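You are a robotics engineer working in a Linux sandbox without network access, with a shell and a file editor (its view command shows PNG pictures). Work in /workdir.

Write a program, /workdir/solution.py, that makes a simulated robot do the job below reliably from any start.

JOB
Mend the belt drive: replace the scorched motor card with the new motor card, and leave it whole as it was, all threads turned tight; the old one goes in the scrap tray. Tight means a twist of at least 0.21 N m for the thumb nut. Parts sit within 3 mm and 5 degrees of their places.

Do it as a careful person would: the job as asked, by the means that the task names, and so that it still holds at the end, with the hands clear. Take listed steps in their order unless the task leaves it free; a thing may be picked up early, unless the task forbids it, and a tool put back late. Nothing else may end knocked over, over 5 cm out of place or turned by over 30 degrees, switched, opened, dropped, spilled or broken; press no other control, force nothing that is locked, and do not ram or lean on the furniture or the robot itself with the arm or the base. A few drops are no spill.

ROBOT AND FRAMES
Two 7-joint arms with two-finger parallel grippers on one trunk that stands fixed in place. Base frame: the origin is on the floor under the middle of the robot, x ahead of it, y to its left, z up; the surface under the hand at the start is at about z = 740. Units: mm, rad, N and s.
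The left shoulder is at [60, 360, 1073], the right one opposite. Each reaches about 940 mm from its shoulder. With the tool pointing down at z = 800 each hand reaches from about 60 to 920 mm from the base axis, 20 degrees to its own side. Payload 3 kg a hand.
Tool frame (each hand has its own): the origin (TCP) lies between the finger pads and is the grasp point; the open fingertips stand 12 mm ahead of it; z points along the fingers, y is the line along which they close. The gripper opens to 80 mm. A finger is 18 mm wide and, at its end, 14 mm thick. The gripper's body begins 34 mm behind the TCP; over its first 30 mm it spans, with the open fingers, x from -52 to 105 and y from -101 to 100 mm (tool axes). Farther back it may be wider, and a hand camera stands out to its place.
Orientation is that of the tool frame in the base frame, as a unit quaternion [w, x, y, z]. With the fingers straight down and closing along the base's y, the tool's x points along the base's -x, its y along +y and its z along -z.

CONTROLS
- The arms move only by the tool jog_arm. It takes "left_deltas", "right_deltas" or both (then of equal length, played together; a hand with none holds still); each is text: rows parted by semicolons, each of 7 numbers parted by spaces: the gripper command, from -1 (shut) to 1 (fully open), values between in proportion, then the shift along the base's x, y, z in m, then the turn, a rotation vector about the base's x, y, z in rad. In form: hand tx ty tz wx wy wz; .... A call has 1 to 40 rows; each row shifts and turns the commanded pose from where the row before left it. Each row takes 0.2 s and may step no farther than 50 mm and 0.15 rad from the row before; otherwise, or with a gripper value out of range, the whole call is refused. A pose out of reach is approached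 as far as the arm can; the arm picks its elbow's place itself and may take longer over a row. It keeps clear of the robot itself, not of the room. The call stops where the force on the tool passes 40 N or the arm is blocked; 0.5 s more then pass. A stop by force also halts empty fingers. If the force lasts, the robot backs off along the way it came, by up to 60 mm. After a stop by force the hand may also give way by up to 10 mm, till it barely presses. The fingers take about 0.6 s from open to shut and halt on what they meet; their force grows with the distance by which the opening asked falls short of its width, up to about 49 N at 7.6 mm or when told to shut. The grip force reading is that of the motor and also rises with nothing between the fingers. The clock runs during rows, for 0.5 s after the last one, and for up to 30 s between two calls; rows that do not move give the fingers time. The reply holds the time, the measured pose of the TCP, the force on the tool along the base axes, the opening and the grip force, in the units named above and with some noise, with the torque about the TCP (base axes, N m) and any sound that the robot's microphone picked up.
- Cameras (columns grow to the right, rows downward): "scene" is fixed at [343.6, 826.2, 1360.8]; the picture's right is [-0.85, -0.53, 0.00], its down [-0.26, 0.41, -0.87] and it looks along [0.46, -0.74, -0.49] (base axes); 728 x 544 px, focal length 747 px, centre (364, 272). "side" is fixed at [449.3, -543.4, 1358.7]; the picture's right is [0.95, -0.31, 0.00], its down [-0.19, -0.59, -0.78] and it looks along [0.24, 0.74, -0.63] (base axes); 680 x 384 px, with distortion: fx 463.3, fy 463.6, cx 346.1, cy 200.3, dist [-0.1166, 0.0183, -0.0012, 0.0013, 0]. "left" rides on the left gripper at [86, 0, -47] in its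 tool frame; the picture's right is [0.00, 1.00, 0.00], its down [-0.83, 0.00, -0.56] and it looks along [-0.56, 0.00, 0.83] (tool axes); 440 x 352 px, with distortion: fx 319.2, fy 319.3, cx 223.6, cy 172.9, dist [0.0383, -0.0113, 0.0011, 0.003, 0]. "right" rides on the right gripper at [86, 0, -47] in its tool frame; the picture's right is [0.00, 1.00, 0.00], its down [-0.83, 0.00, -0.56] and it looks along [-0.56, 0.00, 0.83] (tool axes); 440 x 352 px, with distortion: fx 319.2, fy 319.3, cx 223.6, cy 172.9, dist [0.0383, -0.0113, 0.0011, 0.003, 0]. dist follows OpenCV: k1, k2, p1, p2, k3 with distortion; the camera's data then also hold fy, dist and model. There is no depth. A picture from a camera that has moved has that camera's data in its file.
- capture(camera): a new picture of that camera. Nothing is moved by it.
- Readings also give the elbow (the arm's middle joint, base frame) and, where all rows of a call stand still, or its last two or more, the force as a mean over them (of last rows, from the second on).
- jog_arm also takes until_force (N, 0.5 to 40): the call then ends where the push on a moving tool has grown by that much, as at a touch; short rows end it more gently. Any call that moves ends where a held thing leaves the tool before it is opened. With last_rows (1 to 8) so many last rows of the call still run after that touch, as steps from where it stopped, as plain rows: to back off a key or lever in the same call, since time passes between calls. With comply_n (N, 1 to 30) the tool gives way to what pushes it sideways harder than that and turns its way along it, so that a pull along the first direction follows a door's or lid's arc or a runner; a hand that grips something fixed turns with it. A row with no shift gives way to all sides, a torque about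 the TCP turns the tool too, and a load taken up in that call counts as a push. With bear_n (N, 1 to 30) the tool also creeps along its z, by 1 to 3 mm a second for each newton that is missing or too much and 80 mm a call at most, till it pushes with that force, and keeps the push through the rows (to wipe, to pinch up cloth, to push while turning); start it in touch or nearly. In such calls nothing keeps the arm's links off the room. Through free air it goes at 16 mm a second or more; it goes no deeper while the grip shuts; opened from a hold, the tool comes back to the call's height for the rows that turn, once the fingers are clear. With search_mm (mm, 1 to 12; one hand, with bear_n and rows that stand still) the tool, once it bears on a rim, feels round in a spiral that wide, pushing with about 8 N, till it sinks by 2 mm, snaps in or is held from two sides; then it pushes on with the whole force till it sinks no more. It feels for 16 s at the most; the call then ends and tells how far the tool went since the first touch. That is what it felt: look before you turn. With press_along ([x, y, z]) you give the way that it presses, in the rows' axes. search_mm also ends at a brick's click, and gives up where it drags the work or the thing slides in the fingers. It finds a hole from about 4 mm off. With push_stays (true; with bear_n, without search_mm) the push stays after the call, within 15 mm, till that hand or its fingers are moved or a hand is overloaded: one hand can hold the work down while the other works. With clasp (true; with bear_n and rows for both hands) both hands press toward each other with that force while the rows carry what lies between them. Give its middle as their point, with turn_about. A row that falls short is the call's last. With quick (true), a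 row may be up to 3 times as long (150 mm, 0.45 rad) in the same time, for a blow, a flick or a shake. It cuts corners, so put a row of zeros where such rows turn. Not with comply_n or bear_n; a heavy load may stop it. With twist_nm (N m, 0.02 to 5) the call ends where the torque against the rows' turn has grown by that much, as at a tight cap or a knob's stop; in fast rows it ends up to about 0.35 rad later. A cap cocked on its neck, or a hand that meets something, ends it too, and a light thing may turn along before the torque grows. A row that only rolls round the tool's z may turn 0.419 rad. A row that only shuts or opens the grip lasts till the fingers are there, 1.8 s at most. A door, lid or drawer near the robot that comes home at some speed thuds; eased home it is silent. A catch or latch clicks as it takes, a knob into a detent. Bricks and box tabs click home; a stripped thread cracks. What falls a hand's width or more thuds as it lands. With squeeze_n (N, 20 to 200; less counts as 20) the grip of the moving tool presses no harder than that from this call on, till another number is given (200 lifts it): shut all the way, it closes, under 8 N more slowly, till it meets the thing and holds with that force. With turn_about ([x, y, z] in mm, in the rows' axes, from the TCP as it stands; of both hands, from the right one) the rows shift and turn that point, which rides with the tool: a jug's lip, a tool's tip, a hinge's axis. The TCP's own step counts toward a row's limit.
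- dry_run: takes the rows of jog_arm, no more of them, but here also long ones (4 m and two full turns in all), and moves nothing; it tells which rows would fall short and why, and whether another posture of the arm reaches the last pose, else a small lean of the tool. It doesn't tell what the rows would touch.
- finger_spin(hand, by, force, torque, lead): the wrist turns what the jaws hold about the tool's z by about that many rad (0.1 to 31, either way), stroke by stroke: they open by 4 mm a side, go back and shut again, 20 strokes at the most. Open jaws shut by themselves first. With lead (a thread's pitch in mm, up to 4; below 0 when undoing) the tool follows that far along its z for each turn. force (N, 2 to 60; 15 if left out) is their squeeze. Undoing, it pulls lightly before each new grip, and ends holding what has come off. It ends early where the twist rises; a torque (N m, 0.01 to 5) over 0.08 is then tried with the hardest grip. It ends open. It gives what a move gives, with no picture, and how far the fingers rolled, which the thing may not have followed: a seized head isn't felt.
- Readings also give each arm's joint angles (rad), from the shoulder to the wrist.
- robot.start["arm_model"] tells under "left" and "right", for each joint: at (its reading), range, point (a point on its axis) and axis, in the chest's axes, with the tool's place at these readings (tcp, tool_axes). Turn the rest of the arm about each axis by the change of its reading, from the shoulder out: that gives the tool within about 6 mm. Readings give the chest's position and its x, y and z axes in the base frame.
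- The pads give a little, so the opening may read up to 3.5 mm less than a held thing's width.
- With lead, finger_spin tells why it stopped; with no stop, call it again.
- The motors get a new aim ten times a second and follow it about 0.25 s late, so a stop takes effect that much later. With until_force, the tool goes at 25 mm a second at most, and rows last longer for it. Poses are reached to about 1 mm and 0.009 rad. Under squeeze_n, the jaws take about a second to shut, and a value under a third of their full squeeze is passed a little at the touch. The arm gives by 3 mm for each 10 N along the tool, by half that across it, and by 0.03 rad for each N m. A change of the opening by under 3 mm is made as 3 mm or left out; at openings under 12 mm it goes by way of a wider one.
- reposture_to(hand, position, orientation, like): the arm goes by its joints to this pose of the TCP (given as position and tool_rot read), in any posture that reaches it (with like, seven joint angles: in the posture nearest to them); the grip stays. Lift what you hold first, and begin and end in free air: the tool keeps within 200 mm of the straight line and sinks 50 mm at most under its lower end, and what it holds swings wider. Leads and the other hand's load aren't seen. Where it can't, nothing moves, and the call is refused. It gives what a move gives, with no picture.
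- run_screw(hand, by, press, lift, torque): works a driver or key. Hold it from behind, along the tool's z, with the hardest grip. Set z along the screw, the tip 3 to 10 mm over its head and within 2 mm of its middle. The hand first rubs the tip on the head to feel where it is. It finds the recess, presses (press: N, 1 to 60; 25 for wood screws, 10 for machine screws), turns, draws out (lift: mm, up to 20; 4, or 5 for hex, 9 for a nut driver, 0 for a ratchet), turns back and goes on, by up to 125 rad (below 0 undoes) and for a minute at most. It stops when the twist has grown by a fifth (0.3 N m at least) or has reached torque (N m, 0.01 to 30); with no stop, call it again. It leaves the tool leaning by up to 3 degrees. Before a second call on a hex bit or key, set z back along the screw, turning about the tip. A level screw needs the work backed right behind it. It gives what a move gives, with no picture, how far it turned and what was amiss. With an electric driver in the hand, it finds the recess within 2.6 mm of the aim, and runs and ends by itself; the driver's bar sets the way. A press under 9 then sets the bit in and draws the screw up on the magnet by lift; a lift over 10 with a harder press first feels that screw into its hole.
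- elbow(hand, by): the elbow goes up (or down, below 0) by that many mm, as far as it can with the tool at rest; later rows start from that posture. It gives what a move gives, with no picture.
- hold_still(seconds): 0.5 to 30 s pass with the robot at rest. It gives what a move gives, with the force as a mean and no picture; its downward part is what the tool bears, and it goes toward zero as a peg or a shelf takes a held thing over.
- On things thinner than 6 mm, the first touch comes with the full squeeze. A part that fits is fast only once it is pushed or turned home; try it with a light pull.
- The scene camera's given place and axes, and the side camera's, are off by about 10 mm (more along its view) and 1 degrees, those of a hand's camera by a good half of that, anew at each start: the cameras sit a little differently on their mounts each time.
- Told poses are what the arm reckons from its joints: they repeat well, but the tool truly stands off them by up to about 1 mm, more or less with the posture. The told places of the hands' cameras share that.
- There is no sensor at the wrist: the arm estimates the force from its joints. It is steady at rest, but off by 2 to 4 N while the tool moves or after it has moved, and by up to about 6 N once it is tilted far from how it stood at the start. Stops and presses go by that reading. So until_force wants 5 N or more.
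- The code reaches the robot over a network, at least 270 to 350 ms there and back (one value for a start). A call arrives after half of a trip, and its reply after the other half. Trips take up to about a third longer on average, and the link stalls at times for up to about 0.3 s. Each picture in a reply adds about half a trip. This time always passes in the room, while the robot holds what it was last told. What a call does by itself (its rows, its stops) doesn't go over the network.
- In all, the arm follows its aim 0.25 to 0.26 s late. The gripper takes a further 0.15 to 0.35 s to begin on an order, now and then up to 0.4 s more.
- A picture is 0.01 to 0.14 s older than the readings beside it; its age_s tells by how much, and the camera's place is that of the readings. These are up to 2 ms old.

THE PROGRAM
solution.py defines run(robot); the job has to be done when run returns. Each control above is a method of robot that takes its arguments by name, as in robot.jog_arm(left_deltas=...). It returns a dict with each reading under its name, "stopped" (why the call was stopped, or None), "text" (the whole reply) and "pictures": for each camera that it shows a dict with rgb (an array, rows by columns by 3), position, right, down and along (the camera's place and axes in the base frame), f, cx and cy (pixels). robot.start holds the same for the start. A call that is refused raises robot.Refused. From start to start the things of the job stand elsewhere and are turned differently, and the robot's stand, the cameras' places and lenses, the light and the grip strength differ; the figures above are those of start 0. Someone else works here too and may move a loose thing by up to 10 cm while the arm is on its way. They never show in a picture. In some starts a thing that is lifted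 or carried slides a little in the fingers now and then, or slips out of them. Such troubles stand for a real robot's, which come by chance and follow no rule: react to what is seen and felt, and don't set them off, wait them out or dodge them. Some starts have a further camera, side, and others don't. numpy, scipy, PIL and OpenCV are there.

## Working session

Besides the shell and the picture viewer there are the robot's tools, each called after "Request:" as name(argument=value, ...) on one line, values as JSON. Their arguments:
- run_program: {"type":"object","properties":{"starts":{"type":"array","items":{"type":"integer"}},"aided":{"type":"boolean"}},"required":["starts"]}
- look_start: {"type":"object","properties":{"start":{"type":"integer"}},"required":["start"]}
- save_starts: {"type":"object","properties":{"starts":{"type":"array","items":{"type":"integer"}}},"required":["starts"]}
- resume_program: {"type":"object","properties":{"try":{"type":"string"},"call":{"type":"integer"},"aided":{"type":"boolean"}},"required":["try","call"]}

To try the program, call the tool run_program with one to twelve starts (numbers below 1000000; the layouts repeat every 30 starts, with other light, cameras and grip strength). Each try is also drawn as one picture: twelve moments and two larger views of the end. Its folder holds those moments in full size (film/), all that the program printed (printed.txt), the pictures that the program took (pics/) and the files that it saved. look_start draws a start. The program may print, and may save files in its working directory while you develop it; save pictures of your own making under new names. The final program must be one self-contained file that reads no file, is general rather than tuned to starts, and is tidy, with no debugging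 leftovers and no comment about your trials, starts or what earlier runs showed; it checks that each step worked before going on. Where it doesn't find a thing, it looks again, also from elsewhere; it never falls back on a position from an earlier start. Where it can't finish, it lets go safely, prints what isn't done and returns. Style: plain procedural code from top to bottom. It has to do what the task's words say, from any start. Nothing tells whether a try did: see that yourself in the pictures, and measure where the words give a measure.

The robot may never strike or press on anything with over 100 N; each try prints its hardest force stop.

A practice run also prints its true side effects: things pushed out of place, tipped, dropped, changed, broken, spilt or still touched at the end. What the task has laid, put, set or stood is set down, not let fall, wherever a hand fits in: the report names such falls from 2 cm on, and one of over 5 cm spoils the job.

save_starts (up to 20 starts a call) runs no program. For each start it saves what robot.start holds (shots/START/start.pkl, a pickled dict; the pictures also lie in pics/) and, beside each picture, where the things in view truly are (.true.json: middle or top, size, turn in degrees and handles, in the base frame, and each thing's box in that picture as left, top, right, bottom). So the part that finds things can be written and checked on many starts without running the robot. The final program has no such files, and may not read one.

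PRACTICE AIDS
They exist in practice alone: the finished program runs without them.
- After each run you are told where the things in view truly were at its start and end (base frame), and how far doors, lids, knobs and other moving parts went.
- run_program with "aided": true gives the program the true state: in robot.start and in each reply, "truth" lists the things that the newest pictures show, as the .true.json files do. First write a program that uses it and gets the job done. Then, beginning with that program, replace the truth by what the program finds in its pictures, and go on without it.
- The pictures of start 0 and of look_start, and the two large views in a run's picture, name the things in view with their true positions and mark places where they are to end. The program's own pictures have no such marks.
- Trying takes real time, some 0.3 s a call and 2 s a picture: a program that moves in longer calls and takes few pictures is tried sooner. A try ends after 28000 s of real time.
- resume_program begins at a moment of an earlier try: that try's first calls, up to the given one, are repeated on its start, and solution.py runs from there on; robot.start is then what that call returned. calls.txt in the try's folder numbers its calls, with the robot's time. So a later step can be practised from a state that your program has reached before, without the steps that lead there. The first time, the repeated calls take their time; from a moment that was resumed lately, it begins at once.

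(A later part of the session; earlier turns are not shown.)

View /workdir/v/a.png

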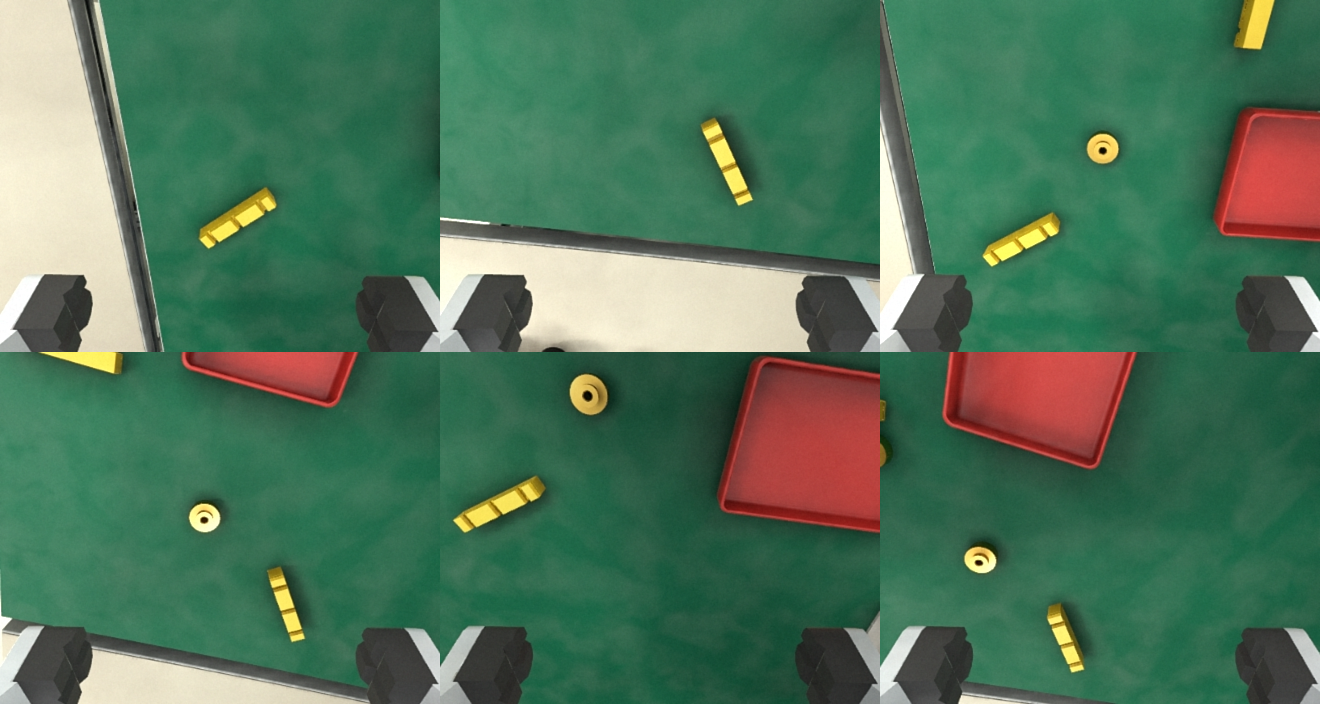

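```bash
cd /workdir; wc -l src/*.py; cat src/a_geom.py src/b_parts.py
```

```text
  152 src/a_geom.py
   83 src/b_parts.py
  315 src/c_vision.py
  204 src/d_motion.py
  234 src/e_plan.py
  214 src/f_handle.py
  271 src/g_job.py
 1473 total
from contextlib import suppress
from itertools import islice, product

import cv2
import numpy as np
from scipy.spatial.transform import Rotation

# ---------------------------------------------------------------- frames (4 x 4, mm, degrees)


def frame(x=0.0, y=0.0, z=0.0, yaw=0.0, pitch=0.0, roll=0.0):
    T = np.eye(4)
    T[:3, :3] = Rotation.from_euler('ZYX', [yaw, pitch, roll], degrees=True).as_matrix()
    T[:3, 3] = x, y, z
    return T


def nudge(v):
    """The frame of a shift v[:3] and a rotation vector v[3:] in degrees."""
    T = np.eye(4)
    T[:3, :3] = cv2.Rodrigues(np.radians(np.asarray(v[3:6], float)))[0]
    T[:3, 3] = v[:3]
    return T


def inv(T):
    out = np.eye(4)
    out[:3, :3] = T[:3, :3].T
    out[:3, 3] = -T[:3, :3].T @ T[:3, 3]
    return out


def apply(T, points):
    return np.asarray(points, float) @ T[:3, :3].T + T[:3, 3]


def moved(T, x=0.0, y=0.0, z=0.0):
    return frame(x, y, z) @ T


def at_height(T, z):
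    return moved(T, z=z - T[2, 3])


def turned(T, rotation):
    """T turned about its own origin by a rotation vector in the base's axes."""
    return frame(*T[:3, 3]) @ nudge([0, 0, 0, *rotation]) @ frame(*-T[:3, 3]) @ T


def yaw_of(T):
    return np.degrees(np.arctan2(T[1, 0], T[0, 0]))


def wrap(angle, period=360.0):
    return (angle + period / 2) % period - period / 2


def turn_between(A, B):
    return np.degrees(Rotation.from_matrix(B[:3, :3] @ A[:3, :3].T).as_rotvec())


def gap(A, B):
    """How far two frames lie apart, in mm and in degrees."""
    return np.linalg.norm(A[:3, 3] - B[:3, 3]), np.linalg.norm(turn_between(A, B))


def fingers_down(x=0.0, y=0.0, z=0.0, yaw=0.0, pitch=0.0):
    """A tool frame that points down. A positive pitch lifts the hand's camera."""
    return frame(x, y, z, yaw, pitch) @ np.diag([-1.0, 1.0, -1.0, 1.0])


# ---------------------------------------------------------------- solid models

OTHER, GREEN, STEEL, BLUE, YELLOW, DARK, LIGHT, RED = range(8)


def prism(outline, low, high, colour, edges=True):
    outline = np.asarray(outline, float)
    n = len(outline)
    side = np.roll(outline, -1, 0) - outline
    normals = np.c_[side[:, 1], -side[:, 0], np.zeros(n)] / np.linalg.norm(side, axis=1)[:, None]
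    normals = np.r_[normals, [[0, 0, -1], [0, 0, 1]]]
    corners = np.r_[np.c_[outline, np.full(n, low)], np.c_[outline, np.full(n, high)]]
    offsets = (normals @ corners.T).max(1)
    return dict(corners=corners, normals=normals, offsets=offsets, colour=colour, edges=edges,
                flat=high - low < 0.1)


def box(x, y, length, width, low, high, colour, edges=True):
    signs = np.array([[-1, -1], [1, -1], [1, 1], [-1, 1]])
    return prism([x, y] + signs * [length / 2, width / 2], low, high, colour, edges)


def cylinder(x, y, diameter, low, high, colour, edges=True):
    a = np.arange(20) * np.pi / 10
    return prism([x, y] + np.c_[np.cos(a), np.sin(a)] * diameter * 0.503, low, high, colour, edges)


def shifted(solids, x=0.0, y=0.0, z=0.0):
    return [dict(s, corners=s['corners'] + [x, y, z], offsets=s['offsets'] + s['normals'] @ [x, y, z])
            for s in solids]


def model(solids, spacing=3.0):
    """Solids with points sampled along their edges; seams within one colour are left out."""
    rows = []
    for s in solids:
        n = len(s['corners']) // 2
        for i in range(n if s['edges'] else 0):
            j = (i + 1) % n
            lines = [(n + i, n + j, i, n + 1)]
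            if not s['flat']:
                lines += [(i, j, i, n), (j, n + j, i, j)]
            for a, b, face_a, face_b in lines:
                start, run = s['corners'][a], s['corners'][b] - s['corners'][a]
                length = np.linalg.norm(run)
                count = max(1, int(length / spacing))
                normal_a, normal_b = s['normals'][face_a], s['normals'][face_b]
                points = start + np.outer((np.arange(count) + 0.5) / count, run)
                seam = np.zeros(count, bool)
                for other in solids:
                    if other is not s and other['colour'] == s['colour'] and not s['flat']:
                        for step in (normal_a - normal_b, normal_b - normal_a):
                            depth = (points + 0.1 * step) @ other['normals'].T - other['offsets']
                            seam |= (depth < 0).all(1)
                outward = normal_a if s['flat'] else normal_a + normal_b
                if s['flat']:
                    normal_a = normal_b
                kind = s['flat'] or normal_a @ normal_b < 0.7, s['flat'], s['colour']
                rows += [np.r_[p, run / length, normal_a, normal_b, outward, kind] for p in points[~seam]]
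    rows = np.array(rows)
    return dict(solids=solids, points=rows[:, :3], tangents=rows[:, 3:6], normal_a=rows[:, 6:9],
                normal_b=rows[:, 9:12], outward=rows[:, 12:15], sharp=rows[:, 15] > 0, mark=rows[:, 16] > 0,
                colour=rows[:, 17], corners=np.concatenate([s['corners'] for s in solids]))


def hidden(points, eye, solids):
    """Which of the points the solids hide from the eye."""
    result = np.zeros(len(points), bool)
    for s in solids:
        if s['flat']:
            continue
        room = s['offsets'] - 0.15 - s['normals'] @ eye
        rate = (points - eye) @ s['normals'].T
        rate = np.where(np.abs(rate) < 1e-9, 1e-9, rate)
        t = room / rate
        enter = np.where(rate < 0, t, 0).max(1)
        leave = np.where(rate > 0, t, 1).min(1)
        result |= np.maximum(enter, 0) < np.minimum(leave, 1)
    return result


# ---------------------------------------------------------------- the parts, each with z = 0 at its foot

TABLE = 740.0
HEIGHT_DOUBT = 0.3
STUD_X, STUD_TOP = 77.0, 141.0
COVER_Z, NUT_Z, PLATE_Z, FILTER_Z, COMB_Z, CARD_Z = 48.0, 130.0, 92.0, 109.0, 64.0, 15.0
COMB_X, HOLDER_Z = 42.0, 5.0


def card_solids(colour):
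    tops = [box(x, 0, length, 2.2, 53.4, 58.6, colour) for x, length in ((-59, 19), (0, 69), (59, 19))]
    return [box(0, 0, 137, 2.2, 0, 53.5, colour), box(0, 0, 32, 10, 57.4, 72.4, colour)] + tops


NUT = [cylinder(0, 0, 28, 4, 16.3, YELLOW), cylinder(0, 0, 6, 17, 17, DARK)]
COVER = [box(0, 0, 180, 122, 0, 82, STEEL), box(0, 0, 50, 14, 96, 108, DARK, False),
         box(0, 0, 46, 8, 82, 96, DARK, False)]
COVER += [box(7 * i, y, 3, 32, 82.05, 82.05, DARK) for i in range(-6, 7) for y in (-33.5, 33.5)]
FILTER = [box(0, 0, 58, 58, 0, 14, LIGHT), box(0, 0, 48, 48, 14.05, 14.05, DARK)]
PLATE = [box(0, 0, 170, 100, 0, 2.3, LIGHT), box(0, 0, 50, 50, 2.3, 20.6, DARK)]
COMB = [box(0, 0, 14, 84, 0, 19.3, YELLOW)]
CARD = card_solids(BLUE)
HOLDER = [box(0, 0, 160, 48, 0, 11, DARK), box(0, -16, 71, 12.4, 11.05, 11.05, LIGHT)]
HOLDER += [box(x, 0, 14, 16, 11, 24, DARK, False) for x in (-59, 59)]
TRAY = [box(0, 0, 184, 114, 0, 4, RED, False)] + [box(x, 0, 3, 104, 0, 25, RED) for x in (-93.5, 93.5)]
TRAY += [box(0, y, 174, 3, 0, 25, RED) for y in (-58.5, 58.5)]
BASE = [box(0, 0, 180, 122, 0, 48, LIGHT)]
CLOSED = BASE + shifted(COVER, z=COVER_Z) + shifted(NUT, -STUD_X, 0, NUT_Z) + shifted(NUT, STUD_X, 0, NUT_Z)
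CHASSIS = [box(0, y, 180, 2.7, 0, 46, LIGHT) for y in (-59.65, 59.65)]
CHASSIS += [box(x, 0, 14.6, 109.4, 46, PLATE_Z, LIGHT) for x in (-77.4, 77.4)]
CHASSIS += shifted(card_solids(RED), 0, -30, CARD_Z) + shifted(card_solids(GREEN), 0, 30, CARD_Z)

STUDS = [cylinder(x, 0, 5.8, PLATE_Z, STUD_TOP, LIGHT) for x in (-STUD_X, STUD_X)]
HAND = [box(-8.5, 0, 87, 202, -130, -34, LIGHT), box(70, 0, 70, 50, -80, -34, DARK),
        box(0, 0, 120, 120, -270, -130, LIGHT)]


def part(name, solids, colours, **traits):
    """Grip is the tool's frame in the part's, seat the part's in the drive's. From entry down it is guided in."""
    return dict(dict(name=name, shape=model(solids), colours=colours, period=180, squeeze=200, pose=None, on=None,
                     hands=('left', 'right'), rests=0.0), **traits)


drive = part('drive', CLOSED, [STEEL], grip=fingers_down(z=148), opening=40, width=13.8)
holder = part('card holder', HOLDER + shifted(CARD, z=HOLDER_Z), [BLUE])
tray = part('scrap tray', TRAY, [RED])
nuts = [part('thumb nut', NUT, [YELLOW], period=15, grip=fingers_down(z=14), opening=42, width=26.7,
             on=drive, seat=frame(x, 0, NUT_Z), entry=15, rests=6.0, hands=('left',)) for x in (-STUD_X, STUD_X)]
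cover = part('cover', COVER, [STEEL], grip=fingers_down(z=100), opening=40, width=13.8,
             on=drive, seat=frame(z=COVER_Z), entry=53)
air_filter = part('air filter', FILTER, [LIGHT, DARK], period=90, grip=fingers_down(z=13), opening=76, width=57.5,
                  squeeze=25, on=drive, seat=frame(z=FILTER_Z), entry=10)
plate = part('fan plate', PLATE, [LIGHT, DARK], grip=fingers_down(z=17), opening=70, width=49.7,
             on=drive, seat=frame(z=PLATE_Z), entry=54)
combs = [part('card comb', COMB, [YELLOW], grip=fingers_down(0, -19, 23, -90, 22), opening=22, width=13.2,
              on=drive, seat=frame(x, 0, COMB_Z), entry=15) for x in (-COMB_X, COMB_X)]
old_card, new_card = (part(name, CARD, [BLUE], grip=fingers_down(z=67, pitch=10), opening=20, width=9.5,
                           on=on, seat=frame(z=CARD_Z), entry=82, rests=3.3)
                      for name, on in (('scorched card', drive), ('new card', holder)))
CASING = nuts + [cover, air_filter, plate] + combs
PARKING_ORDER = [cover, plate] + nuts + combs + [air_filter]
THINGS = CASING + [old_card, new_card, drive, holder, tray]


def rest_on(thing, carrier):
    """Notes that the thing is now in the drive, in the holder or (None) on its own, and how these look for it."""
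    thing['on'] = carrier
    closed = cover['on'] is drive
    solids = BASE + STUDS if closed else CHASSIS + STUDS
    for t in nuts + [cover] if closed else THINGS:
        if t['on'] is drive:
            solids = solids + shifted(t['shape']['solids'], *t['seat'][:3, 3])
    drive['shape'] = model(solids)
    stocked = new_card['on'] is holder
    holder.update(shape=model(HOLDER + shifted(CARD, z=HOLDER_Z) * stocked), colours=[BLUE if stocked else DARK])


def whereabouts(thing):
    if thing['on'] is None:
        return thing['pose']
    return thing['on']['pose'] @ (thing['seat'] if thing['on'] is drive else frame(z=HOLDER_Z))
```

```bash
cd /workdir; cat src/c_vision.py src/d_motion.py
```

```text
# ---------------------------------------------------------------- pictures

MOUNT = np.array([[0, -0.8262, -0.5633, 86.0], [1, 0, 0, 0], [0, -0.5633, 0.8262, -47.0], [0, 0, 0, 1]])
mount_error = {'left': np.eye(4), 'right': np.eye(4)}
calibrated = {'left': False, 'right': False}


def make_view(hand, picture, opening, load=None):
    told = np.eye(4)
    told[:3] = np.c_[picture['right'], picture['down'], picture['along'], picture['position']]
    told[:3, :3] = Rotation.from_matrix(told[:3, :3]).as_matrix()
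    rgb = cv2.GaussianBlur(picture['rgb'].astype(np.float32), (0, 0), 0.7)
    return dict(hand=hand, told=told, tool=told @ inv(MOUNT), opening=opening, load=load, rgb=rgb,
                colours=classify(rgb), focal=np.array([picture['f'], picture.get('fy', picture['f'])]),
                centre=np.array([picture['cx'], picture['cy']]), dist=picture.get('dist', np.zeros(5)))


def classify(rgb):
    r, g, b = np.moveaxis(cv2.GaussianBlur(rgb, (0, 0), 0.7) + 4, 2, 0)
    brightest = np.maximum(np.maximum(r, g), b)
    colours = np.where(brightest < 105, DARK, LIGHT).astype(np.uint8)
    colours[(g > 1.5 * r) & (g > 1.1 * b) & (g > 24)] = GREEN
    colours[(b > 1.3 * r) & (b > 1.05 * g) & (b > 45)] = STEEL
    colours[(b > 2.0 * r) & (b > 1.55 * g) & (b > 45)] = BLUE
    colours[(r > 1.5 * b) & (g > 1.3 * b) & (r > 0.85 * g) & (r > 50)] = YELLOW
    colours[(r > 1.6 * g) & (r > 1.6 * b) & (r > 50)] = RED
    return colours


def camera(view):
    return view['told'] @ mount_error[view['hand']]


def pixels(view, points):
    """Where points, given in the camera's frame, show in the picture."""
    xy = np.clip(points[..., :2] / np.maximum(points[..., 2:], 1.0), -1.6, 1.6)
    x, y = xy[..., 0], xy[..., 1]
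    k1, k2, p1, p2, k3 = view['dist']
    r = x * x + y * y
    scale = 1 + r * (k1 + r * (k2 + r * k3))
    bent = np.stack([x * scale + 2 * p1 * x * y + p2 * (r + 2 * x * x),
                     y * scale + 2 * p2 * x * y + p1 * (r + 2 * y * y)], -1)
    return bent * view['focal'] + view['centre']


def on_plane(view, uv, z):
    """The points at height z that these pixels show."""
    flat = (np.asarray(uv, float).reshape(-1, 1, 2) - view['centre']) / view['focal']
    xy = cv2.undistortPoints(flat, np.eye(3), np.asarray(view['dist'], float)).reshape(-1, 2)
    C = camera(view)
    rays = np.c_[xy, np.ones(len(xy))] @ C[:3, :3].T
    return C[:3, 3] + rays * ((z - C[2, 3]) / np.minimum(rays[:, 2], -1e-3))[:, None]


def in_picture(view, uv, margin=0.0):
    height, width = view['colours'].shape
    return ((uv >= margin) & (uv <= [width - 1 - margin, height - 1 - margin])).all(-1)


def finger_mask(view):
    """The pixels that the hand's own fingers, and the load between them, may cover."""
    key = 'fingers', mount_error[view['hand']].tobytes()
    if key not in view:
        spare = 1.5 if calibrated[view['hand']] else 11.0
        mask = np.zeros(view['colours'].shape, np.uint8)
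        to_camera = inv(MOUNT @ mount_error[view['hand']])
        for side in (-1, 1):
            for thick, wide, back, tip in ((15, 19, -14, 12), (26, 22, -36, -12)):
                corners = box(0, side * (view['opening'] + thick) / 2, wide + 2 * spare, thick + 2 * spare,
                              back, tip + spare, DARK)['corners']
                uv = pixels(view, apply(to_camera, corners))
                cv2.fillConvexPoly(mask, cv2.convexHull(np.round(uv).astype(np.int32)), 1)
        if view['load']:
            load = render(view, view['load']['thing']['shape'], to_camera @ view['load']['grasp']) < 255
            mask |= cv2.dilate(load.astype(np.uint8), np.ones((15, 15), np.uint8))
        view[key] = mask > 0
    return view[key]


def open_to_view(view, uv, margin=0.0):
    ok = in_picture(view, uv, margin)
    at = np.round(uv[ok]).astype(int)
    ok[ok] = ~finger_mask(view)[at[:, 1], at[:, 0]]
    return ok


# ---------------------------------------------------------------- fitting a model to a picture's edges


def match_edges(view, shape, to_camera, reach):
    """For each edge point of the model in sight, the picture's edge across it within reach (mm)."""
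    eye = inv(to_camera)[:3, 3]
    points = shape['points']
    front_a = ((eye - points) * shape['normal_a']).sum(1) > 0
    front_b = ((eye - points) * shape['normal_b']).sum(1) > 0
    rim = front_a != front_b
    index = np.flatnonzero((rim | (front_a & shape['sharp'])) & ~(shape['mark'] & (reach > 3.5)))
    seen = apply(to_camera, points[index])
    index = index[open_to_view(view, pixels(view, seen), 3) & (seen[:, 2] > 15)]
    index = index[~hidden(points[index], eye, shape['solids'])]
    points = points[index]
    seen = apply(to_camera, points)
    uv = pixels(view, seen)
    if len(points) == 0:
        return dict(points=points, across=uv, target=uv, weight=np.zeros(0), span=np.zeros(0), count=0)
    along = pixels(view, apply(to_camera, points + 0.5 * shape['tangents'][index])) - uv
    along /= np.linalg.norm(along, axis=1)[:, None] + 1e-9
    across = along[:, ::-1] * [1, -1]
    outward = pixels(view, apply(to_camera, points + 0.5 * shape['outward'][index])) - uv
    across *= np.where((across * outward).sum(1) < 0, -1, 1)[:, None]
    span = np.clip(reach * view['focal'][0] / seen[:, 2], 1.5, 30)
    limit = np.ceil(span.max()) + 2.5
    steps = np.arange(-limit, limit + 0.1, 0.5)
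    at = (uv[:, None] + steps[:, None] * across[:, None]).astype(np.float32)
    profile = sum(cv2.remap(view['rgb'], at + (slide * along[:, None]).astype(np.float32), None, cv2.INTER_LINEAR,
                            borderMode=cv2.BORDER_REPLICATE) for slide in (-1.2, 0, 1.2)) / 3
    own = cv2.remap(view['colours'], at, None, cv2.INTER_NEAREST) == shape['colour'][index, None]
    change = profile[:, 4:] - profile[:, :-4]
    slope = np.linalg.norm(change, axis=2)
    before, peak, after, steps = slope[:, 2:-4], slope[:, 3:-3], slope[:, 4:-2], steps[5:-5]
    peaks = (peak >= before) & (peak > after) & (peak > 9) & (np.abs(steps) <= span[:, None])
    brighter_outside = change[:, 3:-3].sum(2) > 0
    peaks &= ~shape['mark'][index, None] | (brighter_outside == (shape['colour'][index, None] == DARK))
    merit = peaks * np.sqrt(peak) * np.exp(-(steps / span[:, None]) ** 2)
    merit *= 1 + rim[index, None] * (own[:, :-10] & ~own[:, 10:])
    best = merit.argmax(1)
    before, peak, after = (a[np.arange(len(best)), best] for a in (before, peak, after))
    offset = steps[best] + 0.25 * (before - after) / np.minimum(before - 2 * peak + after, -1e-3)
    found = peaks.any(1)
    return dict(points=points[found], across=across[found], target=(uv + offset[:, None] * across)[found],
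                weight=np.minimum(peak[found] / 40, 1), span=span[found], count=len(points))


def misses(view, match, to_camera):
    return ((pixels(view, apply(to_camera, match['points'])) - match['target']) * match['across']).sum(1)


def solve(views, matches, place, x, sigma, slack=0.6, rounds=3):
    """Robust least squares for x, with a prior of 0 +- sigma; place(view, x) is model to camera."""
    def residuals(x):
        return np.concatenate([misses(v, m, place(v, x)) for v, m in zip(views, matches)])

    weight = np.concatenate([m['weight'] for m in matches])
    tolerance = slack * np.concatenate([m['span'] for m in matches])
    for _ in range(rounds):
        r = residuals(x)
        J = np.stack([(residuals(x + 0.01 * e) - r) / 0.01 for e in np.eye(len(x))], 1)
        w = 0.5 * weight / (1 + (r / tolerance) ** 2) ** 2
        x = x - np.linalg.solve((J.T * w) @ J + np.diag(sigma ** -2.0), (J.T * w) @ r + x / sigma ** 2)
    return x


def fit(views, shape, place, sigma, reaches=(6, 4, 3, 2, 1), x=None):
    """Returns the fitted x and the share of the model's edges that the pictures then bear out."""
    sigma = np.asarray(sigma, float)
    x = np.zeros(len(sigma)) if x is None else x
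    for reach in reaches:
        matches = [match_edges(v, shape, place(v, x), reach) for v in views]
        x = solve(views, matches, place, x, sigma)
    close = sum((np.abs(misses(v, m, place(v, x))) < 1.0).sum() for v, m in zip(views, matches))
    return x, close / max(sum(m['count'] for m in matches), 20)


def fit_resting(views, shape, T, reaches=(6, 4, 3, 2, 1)):
    """Refines place and heading of a thing that rests on something level."""
    def pose(x):
        return frame(T[0, 3] + x[0], T[1, 3] + x[1], T[2, 3], x[2]) @ frame(*-T[:3, 3]) @ T

    x, quality = fit(views, shape, lambda v, x: inv(camera(v)) @ pose(x), [15, 15, 10], reaches)
    return pose(x), quality


def fit_free(views, shape, T, sigma=(10, 10, 10, 5, 5, 5), reaches=(6, 4, 3, 2, 1)):
    x, quality = fit(views, shape, lambda v, x: inv(camera(v)) @ T @ nudge(x), sigma, reaches)
    return T @ nudge(x), quality


def match_card_ends(view, to_camera):
    """Matches the foot's corner and the tab's shoulder of a card that is seen edge-on, or gives None."""
    points = np.array([[68.5, 0, 0], [16, 0, 57.4]]) * [np.sign(inv(to_camera)[0, 3]), 1, 1]
    uv = pixels(view, apply(to_camera, points))
    rows, columns = np.indices(view['colours'].shape)
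    corridor = np.abs(columns - np.interp(rows, uv[:, 1], uv[:, 0])) < 26
    blue = ((view['colours'] == BLUE) & corridor).sum(1)
    bluish = (np.isin(view['colours'], (BLUE, STEEL)) & corridor).sum(1)
    tip, shoulder = np.round(uv[:, 1]).astype(int)
    corners = [r for r in range(max(tip - 40, 4), tip + 40) if bluish[r:r + 12].min() > 1 and not bluish[r - 4:r - 2].any()]
    steps = [(blue[r:r + 4].mean() - blue[r - 4:r].mean(), r) for r in range(shoulder - 60, shoulder + 20)]
    if not corners or max(steps)[0] < 10:
        return None
    uv[:, 1] = corners[0] - 1.5, max(steps)[1] - 0.5
    return dict(points=points, across=np.array([[0, 1], [0, 1]]), target=uv, weight=np.full(2, 4), span=np.full(2, 99))


def calibrate(views, shape, poses):
    """Finds the camera's true seat on the hand from views of one thing, fitted in each view alone."""
    hand = views[0]['hand']
    matches = [match_edges(v, shape, inv(camera(v)) @ T, 1) for v, T in zip(views, poses)]
    middle = np.mean([T[:3, 3] for T in poses], 0)
    start = frame(middle[0], middle[1], TABLE, yaw_of(poses[0]))

    def pose(x):
        return start @ frame(x[6], x[7], x[8], x[9])

    def place(view, x):
        return inv(view['told'] @ nudge(x[:6])) @ pose(x)

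    sigma = np.array([8, 8, 8, 1, 1, 1, 30, 30, HEIGHT_DOUBT, 5.0])
    x = solve(views, matches, place, np.zeros(10), sigma, 100, 4)
    x = solve(views, matches, place, x, sigma, 2, 4)
    x, quality = fit(views, shape, place, sigma, (1.5, 1), x)
    mount_error[hand] = nudge(x[:6])
    return pose(x), quality


# ---------------------------------------------------------------- searching a picture for a model


def render(view, shape, to_camera, scale=1.0):
    """The colours that the model would show, 255 where it is not."""
    height, width = view['colours'].shape
    canvas = np.full((int(height * scale), int(width * scale)), 255, np.uint8)
    eye = inv(to_camera)[:3, 3]
    for s in sorted(shape['solids'], key=lambda s: s['corners'][:, 2].mean() * np.sign(eye[2])):
        seen = apply(to_camera, s['corners'])
        if seen[:, 2].min() > 5 and not (s['flat'] and eye[2] < s['corners'][0, 2]):
            hull = cv2.convexHull(np.round(pixels(view, seen) * scale * 8).astype(np.int32))
            cv2.fillConvexPoly(canvas, hull, int(s['colour']), shift=3)
    return canvas


LIKENESS = np.array([  # rows: the colour expected; columns: the colour seen
    [0, 0, 0, 0, 0, 0, 0, 0],
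    [0, 1, 0, 0, 0, .3, 0, 0],
    [0, -1, 1, .4, -1, .1, -.5, -1],
    [0, -1, .5, 1, -.5, .2, -.3, -1],
    [0, -.4, -1, -1, 1, 0, 0, 0],
    [0, -.6, -.3, -.3, -1, 1, 0, -1],
    [0, -.6, -.6, -1, -.3, .2, 1, -1],
    [0, -1, -1, -1, -.5, -.3, -.5, 1]], np.float32)


def likeness(view, shape, T):
    """How well the picture's colours bear out the model there (1 at best), and how much of it is in sight."""
    canvas = render(view, shape, inv(camera(view)) @ T)
    inside = (canvas < 255) & ~finger_mask(view)
    if inside.sum() < 30:
        return -1.0, 0.0
    outline = cv2.convexHull(pixels(view, apply(inv(camera(view)) @ T, shape['corners'])).astype(np.float32))
    seen = np.zeros(canvas.shape, np.uint8)
    cv2.fillConvexPoly(seen, outline.astype(np.int32), 1)
    share = (seen & ~finger_mask(view)).sum() / max(cv2.contourArea(outline), 1)
    return LIKENESS[canvas[inside], view['colours'][inside]].mean(), min(share, 1.0)


def slide_model(view, shape, T, radius, scale):
    """Slides the model's picture by up to radius (mm); returns the best score and the pose that goes with it."""
    to_camera = inv(camera(view)) @ T
    canvas = render(view, shape, to_camera, scale)
    if (canvas < 255).sum() < 12:
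        return -1.0, T
    middle = shape['corners'].mean(0)
    seen = apply(to_camera, middle)
    pad = int(min(radius * view['focal'][0] * scale / seen[2], 60)) + 1
    rim = (cv2.dilate((canvas < 255).astype(np.uint8), np.ones((7, 7), np.uint8)) > 0) & (canvas == 255)
    left, top, width, height = cv2.boundingRect((rim | (canvas < 255)).astype(np.uint8))
    colours = np.where(finger_mask(view), OTHER, view['colours']).astype(np.uint8)
    colours = cv2.resize(colours, canvas.shape[::-1], interpolation=cv2.INTER_NEAREST)
    colours = np.pad(colours, pad)[top:top + height + 2 * pad, left:left + width + 2 * pad]
    canvas, rim = (a[top:top + height, left:left + width] for a in (canvas, rim))
    shown = [c for c in np.unique(canvas) if c < 255]
    areas = np.array([(canvas == c).sum() for c in shown])
    score = 0.4 * cv2.matchTemplate(LIKENESS[GREEN][colours], (rim / max(rim.sum(), 1)).astype(np.float32),
                                    cv2.TM_CCORR)
    for c, area, part in zip(shown, areas, np.sqrt(areas) / np.sqrt(areas).sum()):
        score += cv2.matchTemplate(LIKENESS[c][colours], (canvas == c).astype(np.float32), cv2.TM_CCORR) * part / area
    row, column = np.unravel_index(score.argmax(), score.shape)
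    middle = apply(T, middle)
    there = on_plane(view, pixels(view, seen) + (np.array([column, row]) - pad) / scale, middle[2])[0]
    return score.max(), moved(T, *(there - middle))


def search(view, shape, guesses, radius, keep=3):
    """The best of the guessed poses of a resting thing, slid into place and fitted: (pose, quality)."""
    size = np.ptp(shape['corners'], axis=0).max()
    tried = []
    for T in guesses:
        distance = np.linalg.norm(T[:3, 3] - camera(view)[:3, 3])
        scale = min(1.0, 90 * distance / (size * view['focal'][0]))
        tried.append((*slide_model(view, shape, T, radius, scale), scale))
    best = None, -1.0
    for _, T, scale in sorted(tried, key=lambda t: -t[0])[:keep]:
        T = slide_model(view, shape, T, radius / 2, scale)[1]
        T, quality = fit_resting([view], shape, T)
        alike, share = likeness(view, shape, T)
        quality = np.sqrt(quality * max(alike, 0)) * min(1.0, share / 0.3)
        if quality > best[1]:
            best = T, quality
    return best


def blobs(view, wanted, z, least_area, most_area=np.inf):
    """Middles (at height z) of the patches of the wanted colours whose area (mm2) lies in these bounds."""
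    mask = (np.isin(view['colours'], wanted) & ~finger_mask(view)).astype(np.uint8)
    mask = cv2.morphologyEx(mask, cv2.MORPH_CLOSE, np.ones((5, 5), np.uint8))
    mask = cv2.morphologyEx(mask, cv2.MORPH_OPEN, np.ones((3, 3), np.uint8))
    _, _, stats, centres = cv2.connectedComponentsWithStats(mask)
    found = []
    for area, centre in sorted(zip(stats[1:, 4], centres[1:]), key=lambda b: -b[0]):
        point = on_plane(view, centre, z)[0]
        if least_area < area * (np.linalg.norm(point - camera(view)[:3, 3]) / view['focal'][0]) ** 2 < most_area:
            found.append(point)
    return found


# ---------------------------------------------------------------- moving the arms

SIDE = {'left': 1, 'right': -1}
REACH = 708.0
CLEAR_HEIGHT = 905.0
link = {}
jaws = {'left': 80, 'right': 80}
held = {'left': None, 'right': None}


class Setback(Exception):
    """A step did not go as it should have."""


def reading(hand, name):
    return link['reading'][f'{hand}_{name}']


def pose_of(hand):
    w, x, y, z = reading(hand, 'tool_rot')
    T = frame(*reading(hand, 'position'))
    T[:3, :3] = Rotation.from_quat([x, y, z, w]).as_matrix()
    return T


def shoulder(hand):
    return np.array([60.0, 360.0 * SIDE[hand], 1073.0])


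def bearing(hand, point):
    x, y = np.asarray(point)[:2] - shoulder(hand)[:2]
    return np.degrees(np.arctan2(y, x))


def attitude(hand, T):
    """The tool's lean from straight down, as a rotation vector, and its heading, unwound as the wrist has it."""
    axis = np.cross([0, 0, -1], T[:3, 2])
    lean = axis / max(np.linalg.norm(axis), 1e-9) * np.degrees(np.arccos(np.clip(-T[2, 2], -1, 1)))
    middle = bearing(hand, T[:3, 3]) - 45 * SIDE[hand]
    return lean, middle + wrap(yaw_of(nudge([0, 0, 0, *-lean]) @ T) + 180 - middle)


def spare_reach(hand, T):
    """How many mm the arm could stretch beyond T; below zero where it does not get there."""
    wrist = T[:3, 3] - 207 * T[:3, 2] - shoulder(hand)
    along = wrist @ T[:3, 2]
    stretch = np.hypot(along, np.linalg.norm(wrist - along * T[:3, 2]) - 88)
    twist = attitude(hand, T)[1] - bearing(hand, T[:3, 3]) + 45 * SIDE[hand]
    return REACH - stretch if stretch > 330 and abs(twist) < 152 else -1000.0


def send(hand, steps, **options):
    """Plays steps of (opening, tool frame) from the present pose. Returns why the arm stopped, if it did."""
    aim = pose_of(hand)
    for first in range(0, len(steps), 40):
        rows = []
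        for jaws[hand], T in steps[first:first + 40]:
            shift = np.round(T[:3, 3] - aim[:3, 3], 1)
            turn = np.round(np.radians(turn_between(aim, T)), 3)
            aim = moved(turned(aim, np.degrees(turn)), *shift)
            rows.append(' '.join(f'{v:.4f}' for v in (jaws[hand] / 40 - 1, *shift / 1000, *turn)))
        link['reading'] = link['robot'].jog_arm(**{f'{hand}_deltas': '; '.join(rows)}, **options)
        if link['reading']['stopped']:
            return link['reading']['stopped']
    return None


def route(hand, stations, pace=45.0, opening=None):
    """Steps from the present pose through the stations, easing in and out of each."""
    A, opening = pose_of(hand), jaws[hand] if opening is None else opening
    steps = [] if opening == jaws[hand] else [(opening, A)]
    for B in stations:
        (lean_a, yaw_a), (lean_b, yaw_b) = attitude(hand, A), attitude(hand, B)
        turn = np.hypot(np.linalg.norm(lean_b - lean_a), yaw_b - yaw_a)
        count = int(max(gap(A, B)[0] / pace, turn / min(pace / 3, 7.5))) + 1
        weights = np.minimum(np.minimum(np.arange(count + 1), np.arange(count, -1, -1)) + 0.5, 1)
        for t in np.cumsum(weights) / weights.sum() if count > 1 else [1.0]:
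            T = fingers_down(*(1 - t) * A[:3, 3] + t * B[:3, 3], (1 - t) * yaw_a + t * yaw_b)
            steps.append((opening, turned(T, (1 - t) * lean_a + t * lean_b)))
        A = B
    return steps


def check_hold(hand):
    if held[hand] and reading(hand, 'width') < held[hand]['thing']['width'] - 4:
        thing, grasp, held[hand] = held[hand]['thing'], held[hand]['grasp'], None
        T = pose_of(hand) @ grasp
        thing['pose'] = frame(T[0, 3], T[1, 3], TABLE, yaw_of(T))
        raise Setback(f"the {thing['name']} slipped out of the fingers")


def go(hand, *stations, pace=45.0, opening=None, slack=10.0):
    """Moves through free air, and makes sure that the hand arrived."""
    stopped = send(hand, route(hand, stations, pace, opening))
    check_hold(hand)
    if stopped:
        raise Setback(f'the {hand} arm was stopped on its way')
    here = pose_of(hand)
    if gap(here, stations[-1])[0] > slack or gap(here, stations[-1])[1] > 5:
        send(hand, route(hand, [moved(here, *(here - stations[-1])[:3, 3])]))
        raise Setback(f'the {hand} arm fell short')


def clear_height(hand, T):
    """The height at which the hand, held as in T, and its load pass over everything on the bench."""
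    points = [[0, 0, 25]] + [c for s in HAND for c in s['corners']]
    if held[hand]:
        points += list(apply(held[hand]['grasp'], held[hand]['thing']['shape']['corners']))
    return CLEAR_HEIGHT + T[2, 3] - apply(T, points)[:, 2].min()


def idle_pose(hand):
    return fingers_down(400, 520 * SIDE[hand], 1100)


def unwind(hand):
    """High over the bench, brings the arm back to its plain posture."""
    here = pose_of(hand)
    go(hand, at_height(here, max(here[2, 3], 1020)), slack=60)
    T = idle_pose(hand)
    x, y, z, w = Rotation.from_matrix(T[:3, :3]).as_quat().tolist()
    side = float(np.radians(bearing(hand, T[:3, 3])))
    link['reading'] = link['robot'].reposture_to(hand=hand, position=T[:3, 3].tolist(), orientation=[w, x, y, z],
                                                 like=[side, -0.4, 0, 2.3, 0, 1.2, side])


def travel(hand, T, opening=None):
    """Up to a height that clears the work, across, and down to T; the other hand makes way first."""
    other = 'left' if hand == 'right' else 'right'
    if gap(T, idle_pose(hand))[0] > 1 and gap(pose_of(other), idle_pose(other))[0] > 30:
        travel(other, idle_pose(other))
    if abs(reading(hand, 'joint angles')[2]) > 1.3 and not held[hand]:
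        unwind(hand)
    here, pace = pose_of(hand), 35 if held[hand] else 45
    if np.linalg.norm((T - here)[:2, 3]) < 12 and gap(here, T)[1] < 10:
        return go(hand, T, pace=pace, opening=opening)
    height = max(clear_height(hand, here), clear_height(hand, T))
    if here[2, 3] < height - 3 and opening not in (None, jaws[hand]):
        go(hand, at_height(here, height))
    stations = [at_height(S, height) for S in (pose_of(hand), T) if S[2, 3] < height - 3]
    return go(hand, *stations, T, pace=pace, opening=opening)


def settle(hand, T, within=0.8):
    """Steers the measured pose onto T, always from above, so that the joints' play lies as it will further down."""
    go(hand, T, pace=25)
    for _ in range(3):
        if np.linalg.norm((pose_of(hand) - T)[:2, 3]) < within and gap(pose_of(hand), T)[1] < within:
            break
        go(hand, moved(T, z=6), T, pace=6.5)


def feel(hand, rise, force=6.0, pace=5.0):
    """Moves slowly up or down until something pushes back. Tells whether something did."""
    stopped = send(hand, route(hand, [moved(pose_of(hand), z=rise)], pace), until_force=force)
    check_hold(hand)
    return bool(stopped)


def sink(hand, z, slack):
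    """Feels gently down to the height z. Tells whether the hand came within slack of it."""
    for pace in (1.6, 0.8):
        feel(hand, z - pose_of(hand)[2, 3], pace=pace)
        if pose_of(hand)[2, 3] < z + slack:
            return True
    return False


def set_jaws(hand, opening, **options):
    send(hand, [(opening, pose_of(hand))], **options)
    return reading(hand, 'width')


def roll_steps(start, opening, angle, rise=0.0, most=23.0):
    """Steps that roll the tool by the angle, anticlockwise seen from above."""
    count = int(abs(angle) / most) + 1
    return [(opening, moved(start @ frame(yaw=-angle * t), z=rise * t)) for t in np.arange(1, count + 1) / count]


def wrist_angle(hand):
    return np.degrees(reading(hand, 'joint angles')[6])


def photograph(hand, mask_load=True):
    picture = link['robot'].capture(camera=hand)['pictures'][hand]
    return make_view(hand, picture, reading(hand, 'width'), held[hand] if mask_load else None)


def view_from(hand, T):
    travel(hand, T, None if held[hand] else 80)
    return photograph(hand)


def viewpoint(hand, point, distance, turn=0.0):
    """A tool frame from which the camera looks at the point, leaning outward as far as the reach asks."""
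    side = bearing(hand, point)
    for farther, lean in product((0, 60, 120, 200), range(0, 50, 5)):
        T = frame(yaw=side) @ frame(pitch=-lean) @ fingers_down(yaw=turn, pitch=10)
        T = moved(T, *(point - apply(T @ MOUNT, [0, 0, distance + farther])))
        if spare_reach(hand, T) > 8 and T[2, 3] > clear_height(hand, T) - 30:
            return T
    raise Setback(f'the {hand} hand cannot look there')
```

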